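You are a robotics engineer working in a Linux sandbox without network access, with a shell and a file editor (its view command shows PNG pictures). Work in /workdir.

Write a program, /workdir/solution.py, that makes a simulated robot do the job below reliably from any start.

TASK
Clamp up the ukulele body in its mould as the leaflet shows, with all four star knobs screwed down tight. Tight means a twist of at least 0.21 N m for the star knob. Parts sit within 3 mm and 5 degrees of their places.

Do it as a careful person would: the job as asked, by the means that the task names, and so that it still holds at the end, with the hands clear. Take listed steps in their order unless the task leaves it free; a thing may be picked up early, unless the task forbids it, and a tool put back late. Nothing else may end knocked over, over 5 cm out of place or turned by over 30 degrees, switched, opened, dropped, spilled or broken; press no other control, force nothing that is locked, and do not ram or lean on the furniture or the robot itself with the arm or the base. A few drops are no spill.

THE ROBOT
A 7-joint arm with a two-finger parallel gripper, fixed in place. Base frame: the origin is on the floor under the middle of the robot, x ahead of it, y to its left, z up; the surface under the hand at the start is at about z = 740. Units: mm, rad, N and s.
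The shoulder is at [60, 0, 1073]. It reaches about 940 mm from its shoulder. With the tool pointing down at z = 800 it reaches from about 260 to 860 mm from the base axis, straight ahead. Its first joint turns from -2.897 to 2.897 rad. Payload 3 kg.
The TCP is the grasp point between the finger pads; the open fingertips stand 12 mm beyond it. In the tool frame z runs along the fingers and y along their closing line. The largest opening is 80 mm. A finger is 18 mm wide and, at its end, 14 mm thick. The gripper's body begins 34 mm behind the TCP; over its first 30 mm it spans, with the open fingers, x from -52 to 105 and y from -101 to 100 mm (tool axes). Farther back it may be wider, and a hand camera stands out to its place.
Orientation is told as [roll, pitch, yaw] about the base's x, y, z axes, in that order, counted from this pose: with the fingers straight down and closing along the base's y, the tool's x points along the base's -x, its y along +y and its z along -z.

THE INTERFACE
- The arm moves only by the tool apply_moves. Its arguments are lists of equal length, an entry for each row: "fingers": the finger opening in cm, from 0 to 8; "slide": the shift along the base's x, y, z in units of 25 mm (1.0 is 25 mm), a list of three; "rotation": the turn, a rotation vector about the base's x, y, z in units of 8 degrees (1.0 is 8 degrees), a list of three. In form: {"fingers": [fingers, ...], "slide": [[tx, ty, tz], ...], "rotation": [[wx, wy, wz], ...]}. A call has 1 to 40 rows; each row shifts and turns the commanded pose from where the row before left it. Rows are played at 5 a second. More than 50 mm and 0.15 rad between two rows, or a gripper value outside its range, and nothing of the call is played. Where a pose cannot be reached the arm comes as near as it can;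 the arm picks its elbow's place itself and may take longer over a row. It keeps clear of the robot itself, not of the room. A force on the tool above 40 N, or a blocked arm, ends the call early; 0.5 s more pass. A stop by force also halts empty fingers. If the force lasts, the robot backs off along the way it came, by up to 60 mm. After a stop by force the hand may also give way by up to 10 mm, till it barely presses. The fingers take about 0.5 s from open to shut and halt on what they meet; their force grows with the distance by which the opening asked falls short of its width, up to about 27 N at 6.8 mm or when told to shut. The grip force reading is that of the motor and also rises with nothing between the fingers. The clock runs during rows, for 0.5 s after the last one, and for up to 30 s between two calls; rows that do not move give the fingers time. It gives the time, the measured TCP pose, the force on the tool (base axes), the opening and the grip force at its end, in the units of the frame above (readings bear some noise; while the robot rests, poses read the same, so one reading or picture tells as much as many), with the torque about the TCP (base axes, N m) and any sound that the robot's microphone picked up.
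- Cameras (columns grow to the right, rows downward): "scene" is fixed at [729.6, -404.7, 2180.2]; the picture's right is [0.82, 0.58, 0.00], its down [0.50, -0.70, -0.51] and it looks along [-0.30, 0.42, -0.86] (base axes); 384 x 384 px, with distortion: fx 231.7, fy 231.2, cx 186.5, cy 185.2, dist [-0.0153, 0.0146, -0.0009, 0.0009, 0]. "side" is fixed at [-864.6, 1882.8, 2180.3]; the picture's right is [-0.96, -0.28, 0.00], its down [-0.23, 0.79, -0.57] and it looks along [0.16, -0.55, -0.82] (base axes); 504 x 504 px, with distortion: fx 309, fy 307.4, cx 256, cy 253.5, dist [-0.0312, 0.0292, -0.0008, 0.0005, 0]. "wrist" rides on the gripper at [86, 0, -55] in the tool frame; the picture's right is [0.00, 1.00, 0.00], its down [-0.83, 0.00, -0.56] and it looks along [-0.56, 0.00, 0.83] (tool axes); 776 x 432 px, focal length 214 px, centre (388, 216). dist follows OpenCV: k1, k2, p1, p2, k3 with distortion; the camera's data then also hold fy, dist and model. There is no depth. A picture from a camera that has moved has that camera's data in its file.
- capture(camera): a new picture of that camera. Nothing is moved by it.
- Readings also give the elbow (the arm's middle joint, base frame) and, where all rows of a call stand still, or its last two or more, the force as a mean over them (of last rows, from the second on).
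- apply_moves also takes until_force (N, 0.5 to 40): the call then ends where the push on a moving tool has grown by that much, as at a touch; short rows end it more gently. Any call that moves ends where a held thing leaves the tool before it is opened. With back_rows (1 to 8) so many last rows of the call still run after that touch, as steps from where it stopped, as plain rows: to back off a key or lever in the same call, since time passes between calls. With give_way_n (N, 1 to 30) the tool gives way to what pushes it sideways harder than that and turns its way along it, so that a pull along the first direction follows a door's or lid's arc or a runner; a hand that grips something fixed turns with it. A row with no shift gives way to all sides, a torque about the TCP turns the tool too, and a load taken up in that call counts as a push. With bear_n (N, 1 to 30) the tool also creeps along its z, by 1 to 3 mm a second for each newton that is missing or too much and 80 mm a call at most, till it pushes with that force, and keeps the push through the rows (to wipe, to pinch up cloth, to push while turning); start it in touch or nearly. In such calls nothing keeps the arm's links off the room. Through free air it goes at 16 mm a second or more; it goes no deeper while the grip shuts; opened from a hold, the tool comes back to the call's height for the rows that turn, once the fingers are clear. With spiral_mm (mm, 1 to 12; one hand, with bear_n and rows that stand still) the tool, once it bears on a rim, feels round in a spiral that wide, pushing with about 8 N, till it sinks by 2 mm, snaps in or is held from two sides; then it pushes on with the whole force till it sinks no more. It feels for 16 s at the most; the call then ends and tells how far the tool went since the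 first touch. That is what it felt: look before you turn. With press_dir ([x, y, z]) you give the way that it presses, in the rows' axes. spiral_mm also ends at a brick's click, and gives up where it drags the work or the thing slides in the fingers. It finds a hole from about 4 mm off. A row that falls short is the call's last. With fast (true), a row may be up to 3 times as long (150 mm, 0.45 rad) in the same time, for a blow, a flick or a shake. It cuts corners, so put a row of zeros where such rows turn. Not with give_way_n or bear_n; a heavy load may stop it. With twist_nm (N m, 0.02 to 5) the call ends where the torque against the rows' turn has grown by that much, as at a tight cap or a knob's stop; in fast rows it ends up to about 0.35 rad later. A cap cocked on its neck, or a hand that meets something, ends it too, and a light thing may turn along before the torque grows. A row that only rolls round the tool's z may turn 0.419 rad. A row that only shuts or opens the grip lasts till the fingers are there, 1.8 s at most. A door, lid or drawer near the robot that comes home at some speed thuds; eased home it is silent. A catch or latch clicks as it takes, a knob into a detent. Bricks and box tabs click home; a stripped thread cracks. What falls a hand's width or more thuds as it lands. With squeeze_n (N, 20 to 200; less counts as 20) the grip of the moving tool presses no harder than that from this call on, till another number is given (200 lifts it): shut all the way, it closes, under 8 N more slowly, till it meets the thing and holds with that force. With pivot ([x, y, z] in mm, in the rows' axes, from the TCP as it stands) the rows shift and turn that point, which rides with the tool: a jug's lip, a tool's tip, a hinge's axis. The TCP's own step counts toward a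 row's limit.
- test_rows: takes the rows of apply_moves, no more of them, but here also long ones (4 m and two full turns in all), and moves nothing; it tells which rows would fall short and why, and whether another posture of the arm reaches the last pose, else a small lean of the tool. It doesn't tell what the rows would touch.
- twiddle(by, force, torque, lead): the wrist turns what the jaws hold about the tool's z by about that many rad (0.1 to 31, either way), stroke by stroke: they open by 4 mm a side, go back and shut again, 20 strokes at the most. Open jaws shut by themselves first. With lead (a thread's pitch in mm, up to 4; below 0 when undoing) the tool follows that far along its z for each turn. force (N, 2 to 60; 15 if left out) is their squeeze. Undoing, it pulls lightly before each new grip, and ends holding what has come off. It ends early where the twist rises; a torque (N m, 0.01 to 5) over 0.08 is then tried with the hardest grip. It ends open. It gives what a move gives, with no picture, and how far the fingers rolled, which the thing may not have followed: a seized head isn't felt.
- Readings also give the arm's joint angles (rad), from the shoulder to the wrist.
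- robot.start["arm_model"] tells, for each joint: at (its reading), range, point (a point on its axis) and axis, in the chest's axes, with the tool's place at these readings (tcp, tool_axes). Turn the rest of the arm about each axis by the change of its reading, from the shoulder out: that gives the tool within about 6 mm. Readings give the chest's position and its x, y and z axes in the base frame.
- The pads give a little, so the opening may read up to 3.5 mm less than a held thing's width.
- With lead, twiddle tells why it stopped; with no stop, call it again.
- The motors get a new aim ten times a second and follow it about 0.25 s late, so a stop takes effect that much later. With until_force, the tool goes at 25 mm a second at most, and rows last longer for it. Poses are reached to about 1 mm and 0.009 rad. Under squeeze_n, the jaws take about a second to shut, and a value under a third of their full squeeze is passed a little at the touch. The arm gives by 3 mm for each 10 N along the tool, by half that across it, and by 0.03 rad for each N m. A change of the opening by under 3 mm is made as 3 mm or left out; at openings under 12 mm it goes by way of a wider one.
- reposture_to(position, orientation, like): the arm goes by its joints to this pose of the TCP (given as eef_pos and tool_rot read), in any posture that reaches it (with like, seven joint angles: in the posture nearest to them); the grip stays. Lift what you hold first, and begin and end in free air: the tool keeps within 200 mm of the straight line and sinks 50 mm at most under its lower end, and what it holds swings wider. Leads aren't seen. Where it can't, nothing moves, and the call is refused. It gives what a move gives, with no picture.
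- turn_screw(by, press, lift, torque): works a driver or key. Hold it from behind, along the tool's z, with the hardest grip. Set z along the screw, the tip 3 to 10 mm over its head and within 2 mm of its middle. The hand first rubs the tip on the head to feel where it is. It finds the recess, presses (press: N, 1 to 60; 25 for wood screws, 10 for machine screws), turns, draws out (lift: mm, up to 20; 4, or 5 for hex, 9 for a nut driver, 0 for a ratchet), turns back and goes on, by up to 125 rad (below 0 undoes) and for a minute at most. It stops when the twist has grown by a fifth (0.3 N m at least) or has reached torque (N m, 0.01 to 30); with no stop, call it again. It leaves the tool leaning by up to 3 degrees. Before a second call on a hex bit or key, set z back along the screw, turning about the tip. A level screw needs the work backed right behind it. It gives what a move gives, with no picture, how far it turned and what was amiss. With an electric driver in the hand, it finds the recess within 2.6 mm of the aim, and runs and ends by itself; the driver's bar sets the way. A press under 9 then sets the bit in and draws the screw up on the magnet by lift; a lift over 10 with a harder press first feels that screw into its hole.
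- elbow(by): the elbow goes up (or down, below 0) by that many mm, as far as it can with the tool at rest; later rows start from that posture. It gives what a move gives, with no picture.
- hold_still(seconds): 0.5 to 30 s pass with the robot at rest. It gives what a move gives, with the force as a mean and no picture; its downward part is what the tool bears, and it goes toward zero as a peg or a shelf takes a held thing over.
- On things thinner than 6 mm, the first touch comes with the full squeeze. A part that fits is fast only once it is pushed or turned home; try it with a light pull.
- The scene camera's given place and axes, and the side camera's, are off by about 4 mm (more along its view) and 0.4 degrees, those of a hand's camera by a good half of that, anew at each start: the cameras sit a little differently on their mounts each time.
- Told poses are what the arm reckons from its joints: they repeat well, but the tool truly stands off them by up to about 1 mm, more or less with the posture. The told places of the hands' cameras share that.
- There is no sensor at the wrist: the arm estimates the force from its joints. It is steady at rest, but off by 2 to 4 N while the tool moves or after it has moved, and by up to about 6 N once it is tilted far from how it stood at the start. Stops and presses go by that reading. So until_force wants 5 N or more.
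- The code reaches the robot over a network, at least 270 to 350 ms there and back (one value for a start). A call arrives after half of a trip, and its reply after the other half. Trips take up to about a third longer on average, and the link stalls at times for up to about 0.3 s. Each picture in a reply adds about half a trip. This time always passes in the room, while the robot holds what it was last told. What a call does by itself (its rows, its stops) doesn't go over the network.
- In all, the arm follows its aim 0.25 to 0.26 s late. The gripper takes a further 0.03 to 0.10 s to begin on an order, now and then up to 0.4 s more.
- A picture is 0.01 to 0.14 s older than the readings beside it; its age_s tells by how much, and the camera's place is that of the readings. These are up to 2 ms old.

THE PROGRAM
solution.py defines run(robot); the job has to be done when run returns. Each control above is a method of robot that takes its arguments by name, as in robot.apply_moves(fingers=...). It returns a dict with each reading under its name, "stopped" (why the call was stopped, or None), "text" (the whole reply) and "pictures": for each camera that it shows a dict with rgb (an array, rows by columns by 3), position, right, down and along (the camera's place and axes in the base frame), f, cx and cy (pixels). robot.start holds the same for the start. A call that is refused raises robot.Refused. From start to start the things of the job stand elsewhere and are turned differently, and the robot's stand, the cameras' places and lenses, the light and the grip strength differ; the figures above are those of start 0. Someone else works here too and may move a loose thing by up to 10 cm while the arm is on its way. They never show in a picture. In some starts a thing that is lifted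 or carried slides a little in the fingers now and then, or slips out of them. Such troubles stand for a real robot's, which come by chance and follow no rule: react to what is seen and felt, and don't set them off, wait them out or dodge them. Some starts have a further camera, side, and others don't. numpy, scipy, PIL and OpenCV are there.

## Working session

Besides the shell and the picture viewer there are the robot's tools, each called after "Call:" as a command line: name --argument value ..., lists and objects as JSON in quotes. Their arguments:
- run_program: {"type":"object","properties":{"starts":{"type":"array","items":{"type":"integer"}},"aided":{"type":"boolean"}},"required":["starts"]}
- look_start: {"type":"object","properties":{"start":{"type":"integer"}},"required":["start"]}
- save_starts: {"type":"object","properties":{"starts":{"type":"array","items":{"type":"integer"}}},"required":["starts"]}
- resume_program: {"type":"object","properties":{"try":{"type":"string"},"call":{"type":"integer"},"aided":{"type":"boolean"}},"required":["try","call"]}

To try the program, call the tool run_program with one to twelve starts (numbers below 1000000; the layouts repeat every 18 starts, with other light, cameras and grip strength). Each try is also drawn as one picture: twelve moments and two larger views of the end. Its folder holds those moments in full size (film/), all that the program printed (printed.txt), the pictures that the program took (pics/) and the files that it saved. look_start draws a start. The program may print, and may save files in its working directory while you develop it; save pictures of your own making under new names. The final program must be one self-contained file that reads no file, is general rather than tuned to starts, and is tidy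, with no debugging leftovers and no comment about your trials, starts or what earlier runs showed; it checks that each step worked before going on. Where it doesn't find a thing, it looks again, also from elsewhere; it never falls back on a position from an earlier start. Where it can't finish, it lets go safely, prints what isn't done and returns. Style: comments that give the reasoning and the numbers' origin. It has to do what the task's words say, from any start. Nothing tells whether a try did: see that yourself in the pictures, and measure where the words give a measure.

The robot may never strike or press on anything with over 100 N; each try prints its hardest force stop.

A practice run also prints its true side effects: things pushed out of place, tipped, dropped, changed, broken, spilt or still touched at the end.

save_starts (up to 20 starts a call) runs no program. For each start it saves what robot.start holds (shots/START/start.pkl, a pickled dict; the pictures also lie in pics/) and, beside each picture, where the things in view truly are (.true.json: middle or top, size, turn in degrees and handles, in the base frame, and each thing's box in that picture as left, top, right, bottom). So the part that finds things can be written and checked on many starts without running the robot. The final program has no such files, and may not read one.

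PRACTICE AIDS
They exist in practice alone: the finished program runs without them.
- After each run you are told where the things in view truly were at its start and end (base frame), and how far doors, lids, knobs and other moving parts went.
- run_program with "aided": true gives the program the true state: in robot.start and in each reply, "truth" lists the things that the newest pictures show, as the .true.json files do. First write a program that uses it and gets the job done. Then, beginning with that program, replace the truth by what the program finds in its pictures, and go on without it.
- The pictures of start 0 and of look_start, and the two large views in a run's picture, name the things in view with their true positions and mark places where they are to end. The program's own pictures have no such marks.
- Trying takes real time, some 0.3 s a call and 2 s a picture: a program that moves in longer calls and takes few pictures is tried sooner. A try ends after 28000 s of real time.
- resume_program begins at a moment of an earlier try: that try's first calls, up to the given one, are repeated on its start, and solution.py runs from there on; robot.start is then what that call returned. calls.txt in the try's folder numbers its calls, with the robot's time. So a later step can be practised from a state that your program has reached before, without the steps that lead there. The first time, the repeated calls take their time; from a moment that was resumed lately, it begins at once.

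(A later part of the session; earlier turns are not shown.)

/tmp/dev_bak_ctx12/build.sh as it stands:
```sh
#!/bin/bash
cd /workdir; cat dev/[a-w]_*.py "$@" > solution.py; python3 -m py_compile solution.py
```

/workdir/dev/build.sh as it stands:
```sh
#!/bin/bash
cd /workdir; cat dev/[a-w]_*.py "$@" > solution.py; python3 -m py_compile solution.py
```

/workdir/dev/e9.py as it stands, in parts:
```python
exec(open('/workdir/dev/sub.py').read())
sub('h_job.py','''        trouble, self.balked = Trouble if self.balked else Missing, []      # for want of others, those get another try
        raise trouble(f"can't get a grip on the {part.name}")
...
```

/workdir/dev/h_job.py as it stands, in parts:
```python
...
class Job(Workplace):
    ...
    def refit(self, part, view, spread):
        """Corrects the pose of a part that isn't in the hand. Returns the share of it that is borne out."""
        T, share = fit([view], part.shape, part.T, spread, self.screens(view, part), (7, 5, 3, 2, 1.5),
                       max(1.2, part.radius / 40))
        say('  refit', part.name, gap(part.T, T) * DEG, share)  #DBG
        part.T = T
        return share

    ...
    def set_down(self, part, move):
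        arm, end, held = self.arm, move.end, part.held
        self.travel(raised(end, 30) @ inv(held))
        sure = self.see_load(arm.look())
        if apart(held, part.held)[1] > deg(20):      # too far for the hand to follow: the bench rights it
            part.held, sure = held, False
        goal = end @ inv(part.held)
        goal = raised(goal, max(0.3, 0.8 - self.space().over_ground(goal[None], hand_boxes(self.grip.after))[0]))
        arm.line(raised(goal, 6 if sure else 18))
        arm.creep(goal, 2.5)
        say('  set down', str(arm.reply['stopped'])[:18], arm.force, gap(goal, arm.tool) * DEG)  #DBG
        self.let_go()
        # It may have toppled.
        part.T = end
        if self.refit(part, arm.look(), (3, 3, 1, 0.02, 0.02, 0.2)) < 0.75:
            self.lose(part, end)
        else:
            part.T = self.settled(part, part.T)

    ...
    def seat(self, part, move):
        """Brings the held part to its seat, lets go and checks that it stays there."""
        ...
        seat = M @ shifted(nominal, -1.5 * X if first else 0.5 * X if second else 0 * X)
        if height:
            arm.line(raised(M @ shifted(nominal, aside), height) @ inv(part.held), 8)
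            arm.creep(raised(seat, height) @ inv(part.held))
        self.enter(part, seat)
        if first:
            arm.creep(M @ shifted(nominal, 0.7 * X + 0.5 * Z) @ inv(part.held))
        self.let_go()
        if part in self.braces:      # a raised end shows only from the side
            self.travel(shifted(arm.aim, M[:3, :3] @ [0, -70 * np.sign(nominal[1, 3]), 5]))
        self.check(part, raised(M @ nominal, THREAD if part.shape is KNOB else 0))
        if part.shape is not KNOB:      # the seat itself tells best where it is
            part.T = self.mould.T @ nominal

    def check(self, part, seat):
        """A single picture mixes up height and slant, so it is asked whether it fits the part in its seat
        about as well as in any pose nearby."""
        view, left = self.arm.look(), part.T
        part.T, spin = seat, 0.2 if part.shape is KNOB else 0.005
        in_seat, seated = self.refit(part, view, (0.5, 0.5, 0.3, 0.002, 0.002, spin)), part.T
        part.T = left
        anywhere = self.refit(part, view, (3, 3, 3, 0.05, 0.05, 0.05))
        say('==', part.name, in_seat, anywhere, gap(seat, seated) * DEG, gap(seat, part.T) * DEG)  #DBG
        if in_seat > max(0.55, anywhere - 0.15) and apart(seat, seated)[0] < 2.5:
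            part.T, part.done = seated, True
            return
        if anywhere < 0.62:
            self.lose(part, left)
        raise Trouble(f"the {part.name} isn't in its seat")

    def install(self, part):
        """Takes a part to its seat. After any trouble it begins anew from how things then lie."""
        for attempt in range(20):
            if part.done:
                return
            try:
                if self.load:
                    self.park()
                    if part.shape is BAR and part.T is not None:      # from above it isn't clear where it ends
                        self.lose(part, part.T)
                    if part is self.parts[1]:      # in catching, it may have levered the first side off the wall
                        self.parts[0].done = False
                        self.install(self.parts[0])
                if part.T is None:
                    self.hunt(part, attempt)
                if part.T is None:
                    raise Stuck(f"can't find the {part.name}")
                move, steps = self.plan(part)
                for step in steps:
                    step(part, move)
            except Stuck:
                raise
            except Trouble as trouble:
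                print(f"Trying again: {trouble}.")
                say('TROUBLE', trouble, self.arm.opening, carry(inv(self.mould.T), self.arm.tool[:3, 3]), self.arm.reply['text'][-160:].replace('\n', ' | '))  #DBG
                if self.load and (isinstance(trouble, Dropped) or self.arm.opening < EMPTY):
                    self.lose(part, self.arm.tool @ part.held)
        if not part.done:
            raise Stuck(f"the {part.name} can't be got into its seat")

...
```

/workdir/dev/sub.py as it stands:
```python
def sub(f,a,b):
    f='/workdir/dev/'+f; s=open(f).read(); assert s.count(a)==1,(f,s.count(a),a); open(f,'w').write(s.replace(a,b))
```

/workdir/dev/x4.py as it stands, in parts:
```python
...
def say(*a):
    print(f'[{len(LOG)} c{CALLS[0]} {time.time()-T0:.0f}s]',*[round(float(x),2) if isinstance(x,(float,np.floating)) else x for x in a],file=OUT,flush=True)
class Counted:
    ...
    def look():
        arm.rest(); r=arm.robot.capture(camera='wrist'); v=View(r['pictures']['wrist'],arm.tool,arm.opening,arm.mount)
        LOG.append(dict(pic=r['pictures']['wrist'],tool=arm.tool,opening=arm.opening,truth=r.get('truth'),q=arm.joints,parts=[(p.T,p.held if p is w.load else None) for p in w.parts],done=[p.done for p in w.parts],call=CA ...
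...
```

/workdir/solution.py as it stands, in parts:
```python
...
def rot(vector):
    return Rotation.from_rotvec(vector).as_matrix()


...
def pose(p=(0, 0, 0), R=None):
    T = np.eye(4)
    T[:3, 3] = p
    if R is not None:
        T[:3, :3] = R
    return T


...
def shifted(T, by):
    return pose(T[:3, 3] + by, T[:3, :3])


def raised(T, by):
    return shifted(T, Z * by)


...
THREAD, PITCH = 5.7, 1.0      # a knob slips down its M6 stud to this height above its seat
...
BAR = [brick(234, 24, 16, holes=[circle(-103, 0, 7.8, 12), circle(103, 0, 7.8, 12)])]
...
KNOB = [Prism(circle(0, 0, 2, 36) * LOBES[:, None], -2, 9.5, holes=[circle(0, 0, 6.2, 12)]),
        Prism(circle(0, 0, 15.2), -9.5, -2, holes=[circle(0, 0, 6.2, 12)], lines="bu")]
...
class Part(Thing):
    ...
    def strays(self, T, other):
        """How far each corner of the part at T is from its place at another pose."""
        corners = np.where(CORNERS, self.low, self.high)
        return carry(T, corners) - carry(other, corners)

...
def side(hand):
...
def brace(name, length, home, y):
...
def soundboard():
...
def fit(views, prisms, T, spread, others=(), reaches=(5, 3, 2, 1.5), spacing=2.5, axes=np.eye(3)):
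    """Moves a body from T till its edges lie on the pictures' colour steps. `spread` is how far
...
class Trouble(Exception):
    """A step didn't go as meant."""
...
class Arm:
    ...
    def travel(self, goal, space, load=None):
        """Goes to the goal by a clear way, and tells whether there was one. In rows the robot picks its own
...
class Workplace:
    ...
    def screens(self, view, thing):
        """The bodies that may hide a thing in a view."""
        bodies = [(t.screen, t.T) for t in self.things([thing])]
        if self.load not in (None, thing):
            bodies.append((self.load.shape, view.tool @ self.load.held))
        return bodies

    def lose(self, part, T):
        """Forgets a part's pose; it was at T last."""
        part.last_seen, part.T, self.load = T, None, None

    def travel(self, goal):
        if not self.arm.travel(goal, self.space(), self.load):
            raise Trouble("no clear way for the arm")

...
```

```bash
cd /workdir; cat dev/g_cell.py; cat dev/d_vision.py
```

```text
# ----------------------------------------------------------------------------
# The workplace: where things are, and looking at them
# ----------------------------------------------------------------------------
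def missing_kinds(parts):
    """One part of each shape that has no known place, with the number of them."""
    missing = [part for part in parts if part.T is None]
    return [(part, sum(other.shape is part.shape for other in missing))
            for part in {id(part.shape): part for part in missing}.values()]


class Workplace:
    SURE = 0.72      # a true pose has over 0.8 of its edges borne out, a false one seldom over 0.7

    def __init__(self, robot):
        self.arm = Arm(robot)
        self.mould, self.rests = Thing("mould", MOULD, done=True), Thing("rests", RESTS, screen=[])
        # As a screen it is a little lower, so that it doesn't hide the foot of what stands on it.
        screen = [box(*BOARD_X, -BOARD_Y, BOARD_Y, BENCH, BOARD - 2)]
        self.board = Thing("workboard", WORKBOARD, screen=screen, done=True)
        self.leaflet = Thing("leaflet", LEAFLET)
        self.parts = kit()
        self.braces = self.parts[5:8]
        self.load = None      # the part in the hand

    def things(self, without=()):
        return [t for t in [self.mould, self.board, self.rests, self.leaflet] + self.parts
                if t.T is not None and t is not self.load and t not in without]

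    def space(self, *without):
        return Space(self.mould.T, self.things(without))

    def screens(self, view, thing):
        """The bodies that may hide a thing in a view."""
        bodies = [(t.screen, t.T) for t in self.things([thing])]
        if self.load not in (None, thing):
            bodies.append((self.load.shape, view.tool @ self.load.held))
        return bodies

    def lose(self, part, T):
        """Forgets a part's pose; it was at T last."""
        part.last_seen, part.T, self.load = T, None, None

    def travel(self, goal):
        if not self.arm.travel(goal, self.space(), self.load):
            raise Trouble("no clear way for the arm")

    def look_at(self, spot, distance, turn=0.0, pitch=0.3):
        """A picture of a spot, with the camera facing `turn` away from the arm's own direction or
        as near to that as the arm can; None if it can't. At a pitch of 0.6 the camera looks straight down."""
        outwards = np.arctan2(spot[1], spot[0] - self.arm.chain.shoulder[0])
        space = self.space()
        for further, less, aside in itertools.product((1, 1.4, 2), (0, 0.3, 0.6), (0, -0.5, 0.5, -1)):
            R = rot(Z * (outwards + turn + aside * np.copysign(1, turn))) @ rot(Y * (pitch - less)) @ DOWN
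            camera = pose(R=R) @ self.arm.mount.T
            goal = pose(spot - camera[:3, 3] - further * distance * camera[:3, 2], R)
            # The hand stays above any part that may stand there unseen.
            if goal[2, 3] > BOARD + 85 and space.hand_clear(goal, 80) > 12 and self.arm.travel(goal, space, self.load):
                return self.arm.look()

    def spot_mould(self):
        """Finds the mould roughly: in the first picture, else from high up on an arc over the bench."""
        arm, view = self.arm, self.arm.first_view
        for bearing in (0, 0.7, -0.7, 1.4, -1.4, None):
            T, share = find_mould(view)
            if share > self.SURE:
                return T
            if bearing is not None:
                arm.line(raised(arm.aim, max(0, 1130 - arm.aim[2, 3])))
                arm.line(flat(0, 0, 1130, bearing) @ pose((470, 0, 0), rot(Y * 0.25) @ DOWN), 35)
                view = arm.look()
        raise Trouble("the mould isn't to be seen")

    def views_from(self, *stations):
        """Pictures from those stations (x, y, z, yaw, pitch) in the mould's frame that are in reach."""
        views = []
        for x, y, z, yaw, pitch in stations:
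            goal = self.mould.T @ pose((x, y, z), rot(Z * yaw) @ rot(Y * pitch) @ DOWN)
            if self.arm.chain.posture(goal) is not None:
                self.travel(goal)
                views.append(self.arm.look())
        return views

    def survey(self):
        """Finds the mould and calibrates the camera on it."""
        self.mould.T = self.board.T = self.rests.T = self.spot_mould()
        # Till the leaflet is seen, it is taken to stand right behind the workboard.
        self.leaflet.T = self.mould.T @ flat(BOARD_X[1], 0, BENCH) @ LEAFLET_FRAME
        views = self.views_from((70, 0, 1010, 0, 0), (20, 0, 930, 0, 0.45), (0, 0, 930, 1.57, 0), (0, 0, 930, 2.8, 0),
                                (0, 0, 930, -1.4, 0), (0, 0, 930, 0, -0.15), (105, -150, 945, 0, 0),
                                (105, 150, 945, 0, 0))
        self.mould.T = self.board.T = self.rests.T = M = calibrate(views, MOULD, self.mould.T)
        say('mould', M[:3, 3], np.degrees(yaw_of(M)), borne_out(views, MOULD, M))  #DBG
        if borne_out(views, MOULD, M) < self.SURE:
            raise Trouble("the mould doesn't look as it should")
        # Parts with a rest are expected on it; each is looked at before it is taken.
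        for part in self.parts:
            part.T = None if part.home is None else M @ part.home

    def spot_leaflet(self):
        """The leaflet stands close behind the clamp bars, in the hand's way. Each pair of views shows
        its lower corners."""
        M = self.mould.T
        for x, y, z in ((105, 150, 945), (90, 230, 945), (80, 90, 990)):
            views = self.views_from((x, y, z, 0, 0), (x, -y, z, 0, 0))
            found = find_leaflet(views, M, [(BAR, M @ place) for place in BAR_HOMES]) if views else None
            say('leaflet', found is not None and ((inv(M) @ found)[:2, 3], np.degrees(yaw_of(inv(M) @ found))))  #DBG
            if found is not None:      # taken as 2 degrees steeper, to keep the hand a few millimetres off it
                self.leaflet.T = nudged(found, np.r_[0, 0, 0, -deg(2) * M[:3, 1]])
                return

    def take_stock(self):
        """Finds the loose parts. They are laid out in the leaflet's order, the blocks and the spreader
        near the braces and the knobs near the washers, so that is where the search begins."""
        knobs = [part for part in self.parts if part.shape is KNOB]
        others = [part for part in self.parts if part.home is None and part not in knobs]
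        for parts, centres in ((others, [(220, -210), (220, -350)]), (knobs, [(-80, 410), (140, 420)])):
            centres = [carry(self.mould.T, (x, y, BOARD)) for x, y in centres]
            # A part that is still missing then may be hidden by another; it is hunted when its turn comes.
            for part in parts:
                part.last_seen = pose(np.mean(centres, 0))
            self.search(parts, self.views_of(centres, 210, ((0.5, 0.3), (-0.5, 0.1))), centres, 150)

    def hunt(self, part, attempt):
        """Looks for a part where it was last, then ever farther from there over all the bench that is in reach.
        Each look is from a somewhat different side."""
        near = part.centre(part.last_seen) * [1, 1, 0]
        near[2] = RIM if np.linalg.norm(near - self.mould.T[:3, 3]) < 170 else BOARD
        spots = carry(self.mould.T, [(x, y, BOARD) for x in (-60, 100, 260) for y in range(-480, 481, 160)])
        for k, spot in enumerate([near, near] + sorted(spots, key=lambda spot: np.linalg.norm(spot - near))):
            say('hunt', part.name, k, carry(inv(self.mould.T), spot))  #DBG
            twist = 0.3 * ((2 * k + attempt) % 3)
            views = self.views_of([spot], 210, ((twist, 0.3), (twist + 0.9, 0.2), (twist - 0.9, 0.2)))
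            self.review(views, spot)
            self.search([part], views, [spot], 125, twist)
            if part.T is not None:
                return

    def views_of(self, centres, distance, looks):
        self.arm.fingers = 80
        views = [self.look_at(centre, distance, turn, pitch) for centre in centres for turn, pitch in looks]
        return [view for view in views if view]

    def review(self, views, spot):
        """Corrects the poses of the loose parts round a spot: whatever moved one may have nudged others."""
        for part in self.parts if views else ():
            if part.T is not None and not part.done and np.linalg.norm(part.centre() - spot) < 170:
                T, share = fit(views, part.shape, part.T, (4, 4, 0.3, 0.005, 0.005, 0.1), self.screens(views[0], part),
                               (8, 5, 3, 2, 1.5))
                say('  review', part.name, gap(part.T, T) * DEG, share)  #DBG
                part.T = T if share > 0.62 else part.T

    def search(self, parts, views, centres, radius, twist=0.0):
        """Gives a place to those of the parts that the views show within a radius of the centres."""
        if not views:
            return
        far = Finder(views, self.things(), self.space())
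        guesses = [(*guess, part) for part, count in missing_kinds(parts)
                   for place in far.places(part, centres, radius, count + 2) for guess in far.lying(part, place)]
        self.assign(parts, guesses + [(*far.rate(part, part.last_seen), part) for part in parts if part.T is None], 0.8)
        # What is left unexplained is looked at from close by.
        tried = []
        while missing_kinds(parts) and len(tried) < len(parts) + 2:
            far = Finder(views, self.things(), self.space())
            lists = [far.places(part, centres, radius, 3) for part, _ in missing_kinds(parts)]
            # A big part shows by its shape even where it leans, a small one rather as something odd.
            lists.insert(1 if parts[0].radius > 60 else 0, far.oddities(centres, radius, 4))
            place = next((place for places in itertools.zip_longest(*lists) for place in places
                          if place is not None and all(np.linalg.norm(place - other) > 20 for other in tried)), None)
            if place is None:
                return
            tried.append(place)
            say('closer look', carry(inv(self.mould.T), place))  #DBG
            close = self.views_of([place], max(150, 1.5 * parts[0].radius), ((twist + 0.7, 0.45), (twist - 0.7, 0.15)))
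            near = Finder(close, self.things(), self.space())
            for poses, least in ((near.lying, 0.82), (near.leaning, self.SURE)) if close else ():
                guesses = [(*guess, part) for part, _ in missing_kinds(parts) for guess in poses(part, place)]
                if self.assign(parts, guesses, least):
                    break

    def assign(self, parts, guesses, least):
        """Takes the guesses (rating, pose, a part of that kind) best first. Tells if any was taken."""
        say('guesses', [(g[2].name[:4], round(float(g[0]), 2)) for g in sorted(guesses, key=lambda guess: -guess[0])[:8]])  #DBG
        taken = False
        for rating, T, kind in sorted(guesses, key=lambda guess: -guess[0]):
            part = next((part for part in parts if part.shape is kind.shape and part.T is None), None)
            if part and rating > least and self.vacant(part, T):
                part.T, taken = self.settled(part, T), True
                say('found', part.name, rating, self.tell(part))  #DBG
        return taken

    def vacant(self, part, T):
        centres = [other.centre() for other in self.parts if other.T is not None and other.radius < 60]
        return self.space(part).sunk(part, T) < 5 and all(np.linalg.norm(part.centre(T) - c) > 12 for c in centres)

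    def settled(self, part, T):
        """Pictures tell height and slant least well, the more so the smaller a part is.
        One that nearly lies flat does so exactly."""
        ups = np.array([twin[:3, :3] @ up for twin in part.twins for up in part.ups]) @ T[:3, :3].T
        up = ups[ups[:, 2].argmax()]
        level = nudged(T, np.r_[0, 0, 0, np.cross(up, Z)])
        points, space = carry(level, part.skin), self.space()
        above = np.min(points[:, 2] - space.level(points))
        if space.on_mould(part.centre(T)):
            above = min(points[:, 2].min() - LEDGES, key=abs)
        return raised(level, -above) if up[2] > np.cos(max(deg(4.5), 2.2 / part.radius)) and abs(above) < 3.5 else T

    def staged(self, part):
        """The poses in which a part may be set down on its way. Each way of lying gets the place on the
        workboard that has most room round it and is easy to reach, about where the sides stood."""
        if part.shape is SOUNDBOARD:      # off its rests, too little of it is left to grip
            return [self.board.T @ part.home]
        spots = np.array([(x, y, BOARD) for x in range(-80, 81, 20) for y in range(-380, -199, 10)])
        reach = np.linalg.norm((carry(self.mould.T, spots) - self.arm.chain.shoulder)[:, :2], axis=1)
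        cloud = carry(inv(self.mould.T), self.space(part).cloud)
        others = KDTree(cloud[cloud[:, 2] > BOARD + 2, :2])
        found = [self.board.T @ part.home] if part.shape is WASHER else []      # on its post it is easier to take
        for stance in part.stances(part.ups, deg(30)):
            outline = np.unique(np.round(carry(stance, part.skin)[:, :2] / 8), axis=0) * 8 + spots[:, None, :2]
            room = others.query(outline)[0].min(1) * (outline[..., 0].min(1) > BOARD_X[0])
            best = np.argmax(np.where(room > 12, np.minimum(room, 100) - 0.2 * np.abs(reach - 500), -np.inf))
            found += [self.mould.T @ shifted(stance, spots[best])] if room[best] > 12 else []
        return found

    def tell(self, part):  #DBG
        T = inv(self.mould.T) @ part.T  #DBG
        return f"at {part.centre(T).round(1)} up {T[2, :3].round(2)} x {T[:3, 0].round(2)}"  #DBG


# ----------------------------------------------------------------------------
# Seeing: shapes are fitted to the edges in the hand camera's pictures
# ----------------------------------------------------------------------------
def lookup(image, pixels):
    """The image's values at any array of pixels; zero outside it."""
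    listed = np.reshape(pixels, (-1, 2))
    # remap takes maps of limited size, so the points are folded into rows.
    folded = np.zeros((len(listed) // 1024 + 1, 1024, 2), np.float32)
    folded.reshape(-1, 2)[:len(listed)] = listed
    values = cv2.remap(np.ascontiguousarray(image), folded, None, cv2.INTER_LINEAR)
    return values.reshape((-1,) + image.shape[2:])[:len(listed)].reshape(np.shape(pixels)[:-1] + image.shape[2:])


class Mount:
    """The camera's pose on the tool. It starts as told and is then calibrated."""

    def __init__(self, picture, tool):
        axes = squared(np.c_[picture["right"], picture["down"], picture["along"]])
        self.T = inv(tool) @ pose(picture["position"], axes)


class View:
    """A picture of the hand's camera, placed by the tool's reading: the camera's own told place
    is off by a further millimetre or two in the room's frame."""

    def __init__(self, picture, tool, opening, mount):
        self.rgb = np.asarray(picture["rgb"])
        image = self.rgb.astype(np.float32)
        # Brightness and grain differ between cameras: scale to one mean, smooth lightly.
        self.image = cv2.GaussianBlur(image * (110.0 / image.mean()), (0, 0), 0.6)
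        self.f, self.centre = picture["f"], np.array([picture["cx"], picture["cy"]])
        self.tool, self.opening, self.mount = tool, opening, mount

    @property
    def camera(self):
        return self.tool @ self.mount.T

    @property
    def eye(self):
        return self.camera[:3, 3]

    def project(self, points):
        c = carry(inv(self.camera), points)
        return self.centre + self.f * c[..., :2] / np.maximum(c[..., 2:], 1.0)

    def rays(self, pixels):
        xy = (np.asarray(pixels, float) - self.centre) / self.f
        return unit(np.concatenate([xy, np.ones_like(xy[..., :1])], -1)) @ self.camera[:3, :3].T

    def inside(self, pixels, margin=4):
        size = np.array(self.rgb.shape[1::-1])
        return np.all((pixels > margin) & (pixels < size - 1 - margin), -1)

    def hand(self):
        return [(hand_shadow(self.opening), self.tool @ HAND_SHADOW_FRAME)]

    def clear_of(self, bodies):
        """A mask of the pixels that show none of these bodies."""
        rows, columns = self.rgb.shape[:2]
        pixels = np.stack(np.meshgrid(np.arange(2, columns, 4), np.arange(2, rows, 4)), -1)
        hidden = hidden_by(bodies, self.eye + 1000 * self.rays(pixels.reshape(-1, 2)), self.eye)
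        mask = (~hidden).reshape(pixels.shape[:2]).astype(np.uint8)
        return cv2.erode(cv2.resize(mask, (columns, rows), interpolation=cv2.INTER_NEAREST),
                         np.ones((7, 7)), borderValue=0)


class Edges:
    """The visible edge points of a body in a view, with their normals in the picture."""

    def __init__(self, view, prisms, T, others=(), spacing=3.0, in_frame=True):
        eye = carry(inv(T), view.eye)
        parts = [prism.edges(eye, spacing) for prism in prisms]
        rows = np.vstack(parts)
        owner = np.repeat(np.arange(len(parts)), [len(p) for p in parts])
        if in_frame:      # else the picture's border and the hand are left to the caller
            keep = view.inside(view.project(carry(T, rows[:, :3])))
            rows, owner = rows[keep], owner[keep]
        # Sight is tested from just outside the edge, so that its own faces don't hide it.
        probe = rows[:, :3] + 0.15 * rows[:, 6:9] + 0.5 * unit(eye - rows[:, :3])
        bodies = [(prisms, T)] + list(others) + (view.hand() if in_frame else [])
        keep = ~hidden_by(bodies, carry(T, probe), view.eye)
        rows, owner = rows[keep], owner[keep]
        points = carry(T, rows[:, :3])
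        pixels = view.project(points)
        along = view.project(points + rows[:, 3:6] @ T[:3, :3].T) - pixels
        # An edge seen end on has no direction in the picture.
        keep = np.linalg.norm(along, axis=1) > 0.25 * view.f / np.linalg.norm(points - view.eye, axis=1)
        self.view, self.owner, self.rows = view, owner[keep], rows[keep]
        self.local, self.contour = rows[keep, :3], rows[keep, 9] > 0
        self.pixels, self.along = pixels[keep], unit(along[keep])
        normal = self.along[:, ::-1] * [1, -1]
        out = view.project(points[keep] + 0.3 * rows[keep, 6:9] @ T[:3, :3].T) - self.pixels
        self.normal = normal * np.where(np.sum(normal * out, 1) < 0, -1, 1)[:, None]

    def search(self, reach):
        """Finds the colour step nearest to each point, within `reach` pixels of it."""
        s = np.arange(-reach - 1, reach + 1.01, 0.5)
        line = self.pixels[:, None] + s[:, None] * self.normal[:, None]
        profile = sum(lookup(self.view.image, line + k * self.along[:, None]) for k in (-1.5, 0, 1.5)) / 3
        step = np.linalg.norm(profile[:, 2:] - profile[:, :-2], axis=2)
        left, mid, right = step[:, :-2], step[:, 1:-1], step[:, 2:]
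        s = s[2:-2]
        # Beyond some 25 grey levels a stronger step is no likelier to be the right one.
        score = np.tanh(mid / 25) * np.exp(-0.5 * (s / (0.7 * reach)) ** 2) * (mid >= left) * (mid > right)
        k = score.argmax(1)
        i = np.arange(len(k))
        bend = np.minimum(left[i, k] - 2 * mid[i, k] + right[i, k], -1e-6)
        self.offset = s[k] + np.clip(0.25 * (left[i, k] - right[i, k]) / bend, -0.5, 0.5)
        self.strength = np.clip((mid[i, k] - 3) / 12, 0, 1) * (score[i, k] > 0)
        self.found = self.pixels + self.offset[:, None] * self.normal
        return self

    def misfit(self, T):
        """Pixels from each point, with the body at T, to its step; and how that changes
        per mm that the point moves in the room."""
        camera = self.view.camera
        points = carry(T, self.local)
        c = carry(inv(camera), points)
        xy = c[:, :2] / c[:, 2:]
        error = np.sum((self.found - self.view.centre - self.view.f * xy) * self.normal, 1)
        slope = np.c_[self.normal, -np.sum(self.normal * xy, 1)] * self.view.f / c[:, 2:]
        return error, slope @ camera[:3, :3].T, points

    def weights(self, error, reach):
        return self.strength * np.clip(1 - (error / (0.6 + 0.8 * reach)) ** 2, 0, 1) ** 2

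    def agreeing(self):
        return (np.abs(self.offset) < 1.0) & (self.strength > 0.15)


def fit(views, prisms, T, spread, others=(), reaches=(5, 3, 2, 1.5), spacing=2.5, axes=np.eye(3)):
    """Moves a body from T till its edges lie on the pictures' colour steps. `spread` is how far
    it may stray: three shifts along the columns of `axes` and three turns about its middle.
    Returns the pose and the share of its visible edges that the pictures bear out."""
    middle = pose(prisms[0].middle)
    first, basis = T @ middle, np.kron(np.eye(2), axes)
    stiffness = basis @ np.diag(1 / np.maximum(spread, 1e-5) ** 2) @ basis.T
    for reach in reaches:
        seen = [Edges(view, prisms, T, others, spacing).search(reach) for view in views]
        for _ in range(2):
            centred = T @ middle
            H, g = stiffness.copy(), stiffness @ gap(centred, first)
            for edges in seen:
                error, slope, points = edges.misfit(T)
                J = np.c_[slope, np.cross(points - centred[:3, 3], slope)]
                weight = edges.weights(error, reach)
                H += J.T @ (J * weight[:, None])
                g += J.T @ (weight * error)
            T = nudged(centred, np.linalg.solve(H, g)) @ inv(middle)
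    return T, borne_out(views, prisms, T, others, spacing)


def borne_out(views, prisms, T, others=(), spacing=2.5):
    agreeing, total = 0, 5      # a handful of points proves nothing
    for view in views:
        edges = Edges(view, prisms, T, others, spacing).search(2)
        weight = np.where(edges.contour, 1.0, 0.5)
        agreeing, total = agreeing + weight @ edges.agreeing(), total + weight.sum()
    return agreeing / total


def calibrate(views, prisms, T, reaches=(20, 14, 14, 10, 10, 7, 7, 5, 5, 3, 3, 2, 1.5, 1.5)):
    """Fits the camera's mount together with the place of a level body of known height. The views
    must be turned against each other, or a shift of the one can't be told from one of the other."""
    mount, T = views[0].mount, flat(T[0, 3], T[1, 3], 0, yaw_of(T))
    damping = 1 / np.r_[30, 30, 1e-5, 1e-5, 1e-5, 0.1, [5] * 3, [0.01] * 3] ** 2
    for reach in reaches:
        H, g = np.diag(damping), 0
        for view in views:
            edges = Edges(view, prisms, T, spacing=4.0).search(reach)
            error, slope, points = edges.misfit(T)
            R = view.camera[:3, :3]
            J = np.c_[slope, np.cross(points - T[:3, 3], slope), -slope @ R, -np.cross(points - view.eye, slope) @ R]
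            weight = edges.weights(error, reach)
            H += J.T @ (J * weight[:, None])
            g += J.T @ (weight * error)
        step = np.linalg.solve(H, g)
        T, mount.T = nudged(T, step[:6]), mount.T @ pose(step[6:9], rot(step[9:]))
    return T


class Grain:
    """How clearly and in which direction edges run in a view, with the angle doubled so that dark
    to light counts like light to dark. Known bodies are rubbed out: the `standing` ones as a whole,
    and only the edges of the `floor`, on which other things may lie."""

    def __init__(self, view, standing=(), floor=()):
        gx, gy = (cv2.Sobel(view.image, -1, *d) / 4 for d in ((1, 0), (0, 1)))
        field = np.dstack([np.sum(gx * gx - gy * gy, 2), np.sum(2 * gx * gy, 2)])
        field /= np.linalg.norm(field, axis=2, keepdims=True) + 14 ** 2      # half strength at 14 grey levels
        unexplained = view.clear_of(view.hand() + list(standing))
        for k, (prisms, T) in enumerate(floor):
            for pixel in Edges(view, prisms, T, floor[:k] + floor[k + 1:], 1.5).pixels:
                cv2.circle(unexplained, tuple(np.round(pixel).astype(int).tolist()), 2, 0, -1)
        self.view, self.shown = view, unexplained.astype(np.float32)
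        self.field, self.blurs = field * unexplained[..., None], {}

    def blurred(self, sigma):
        sigma = 1.4 ** round(np.log(max(sigma, 0.7)) / np.log(1.4))
        if sigma not in self.blurs:
            field = cv2.GaussianBlur(self.field, (0, 0), sigma) * float(np.hypot(1, sigma / 1.5))
            field /= np.maximum(np.linalg.norm(field, axis=2, keepdims=True), 1)
            self.blurs[sigma] = np.dstack([field, self.shown])
        return self.blurs[sigma]

    def corners(self, points, size):
        """How much the edges within `size` mm of each point run in more than one direction, as those of a
        thing do and those of wood grain or a shadow's border don't; and how much of that patch is in sight."""
        sigma = size * self.view.f / np.median(np.linalg.norm(points - self.view.eye, axis=1))
        strength, field, shown = (lookup(cv2.GaussianBlur(image, (0, 0), sigma), self.view.project(points))
                                  for image in (np.linalg.norm(self.field, axis=2), self.field, self.shown))
        return strength - np.linalg.norm(field, axis=1), shown

    def match(self, prisms, T, shifts, cell):
        """For a body at T and each small shift of it: how well its edges follow the grain, summed,
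        and how many of them are in sight."""
        view = self.view
        edges = Edges(view, prisms, T, spacing=1.5 * cell, in_frame=False)
        points = (carry(inv(view.camera) @ T, edges.local) + (shifts @ view.camera[:3, :3])[:, None]).astype(np.float32)
        pixels = points[..., :2] * (view.f / np.maximum(points[..., 2:], 1)) + view.centre.astype(np.float32)
        depth = np.linalg.norm(carry(T, prisms[0].middle) - view.eye)
        found = lookup(self.blurred(0.45 * cell * view.f / depth), pixels)
        nx, ny = edges.normal.T
        weight = np.where(edges.contour, 1.0, 0.5)      # inner edges show only in some lights
        return (found[..., 0] @ (weight * (nx * nx - ny * ny)) + found[..., 1] @ (weight * 2 * nx * ny),
                found[..., 2] @ weight, weight.sum())


def sweep(grains, prisms, stances, spots, cell, most):
    """Tries a body in each stance (its pose over a spot) on each spot. Returns the best poses,
    none of them within three cells of a better one of the same slant."""
    found = []
    if not len(spots):
        return []
    _, tile = np.unique(np.floor((spots - spots.min(0))[:, :2] / (30 * cell)), axis=0, return_inverse=True)
    for k in range(tile.max() + 1):      # within a tile the same edges are in sight
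        some = spots[tile.ravel() == k]
        centre = some.mean(0)
        near = [g for g in grains if g.view.inside(g.view.project(some + stances[0][:3, :3] @ prisms[0].middle
                                                                  + stances[0][:3, 3])).any()]
        for stance in stances if near else ():
            sums = [g.match(prisms, shifted(stance, centre), some - centre, cell) for g in near]
            total, shown = (sum(s[i] for s in sums) for i in (0, 1))
            score = total / (shown + 0.8 * max(s[2] for s in sums) + 1)
            for _ in range(2):
                best = score.argmax()
                found.append((score[best], shifted(stance, some[best])))
                score[np.linalg.norm(some - some[best], axis=1) < 6 * cell] = 0
    kept = []
    for score, T in sorted(found, key=lambda f: -f[0]):
        if all(np.linalg.norm(T[:3, 3] - K[:3, 3]) > 3 * cell or T[2, :3] @ K[2, :3] < 0.95 for K in kept):
            kept.append(T)
            if len(kept) == most:
                break
    return kept
```

```bash
cd /workdir; cat > /tmp/ed.py <<'E'
exec(open('/workdir/dev/sub.py').read())
sub('h_job.py','''        if part in self.braces:      # a raised end shows only from the side
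            self.travel(shifted(arm.aim, M[:3, :3] @ [0, -70 * np.sign(nominal[1, 3]), 5]))
        self.check(part, raised(M @ nominal, THREAD if part.shape is KNOB else 0))
''','''        view = arm.look()
        if part in self.braces:
            self.check_ends(part, M @ nominal, view)
        self.check(part, raised(M @ nominal, THREAD if part.shape is KNOB else 0), view)
''')
sub('h_job.py','''    def check(self, part, seat):
''','''    def check_ends(self, brace, seat, above):
        """One end of a brace may rest on its pocket's cheeks, 9.5 mm high, where it would hold up the
        soundboard. That shows only with a second picture from the side."""
        self.travel(shifted(self.arm.aim, self.mould.T[:3, :3] @ [0, -70 * np.sign(brace.seat[1, 3]), 5]))
        views, half = [above, self.arm.look()], 9.5 / 2
        starts = [raised(seat @ pose(R=rot(Y * end * half / brace.high[0])), half * abs(end)) for end in (0, 1, -1)]
        T, share = max((fit(views, brace.shape, start, (1, 1, 2, 0.03, 0.03, 0.03), self.screens(above, brace),
                            (5, 3, 2, 1.5), 2) for start in starts), key=lambda found: found[1])
        say('  ends', brace.name, share, brace.strays(T, seat)[:, 2].max())  #DBG
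        if share > self.SURE and brace.strays(T, seat)[:, 2].max() > half:
            brace.T = T
            raise Trouble(f"one end of the {brace.name} stands high")

    def check(self, part, seat, view):
''')
sub('h_job.py','''        view, left = self.arm.look(), part.T
        part.T, spin = seat, 0.2 if part.shape is KNOB else 0.005
''','''        left, part.T, spin = part.T, seat, 0.2 if part.shape is KNOB else 0.005
''')
sub('h_job.py','''        # It may have toppled.
        part.T = end
        if self.refit(part, arm.look(), (3, 3, 1, 0.02, 0.02, 0.2)) < 0.75:
''','''        # It may have toppled, and from so close it isn't clear where a bar ends.
        part.T = end
        if part.shape is BAR or self.refit(part, arm.look(), (3, 3, 1, 0.02, 0.02, 0.2)) < 0.75:
''')
sub('h_job.py','''                    if part.shape is BAR and part.T is not None:      # from above it isn't clear where it ends
                        self.lose(part, part.T)
''','')
E
python3 /tmp/ed.py; awk 'length>120 && !/#DBG/{print FILENAME": "FNR}' dev/[a-w]_*.py; grep -n "self.check(" dev/*_*.py; dev/build.sh dev/x4.py; python3 -m pyflakes solution.py | head
```

```text
dev/h_job.py:288:        self.check(part, raised(M @ nominal, THREAD if part.shape is KNOB else 0), view)
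python3.13: No module named pyflakes
```

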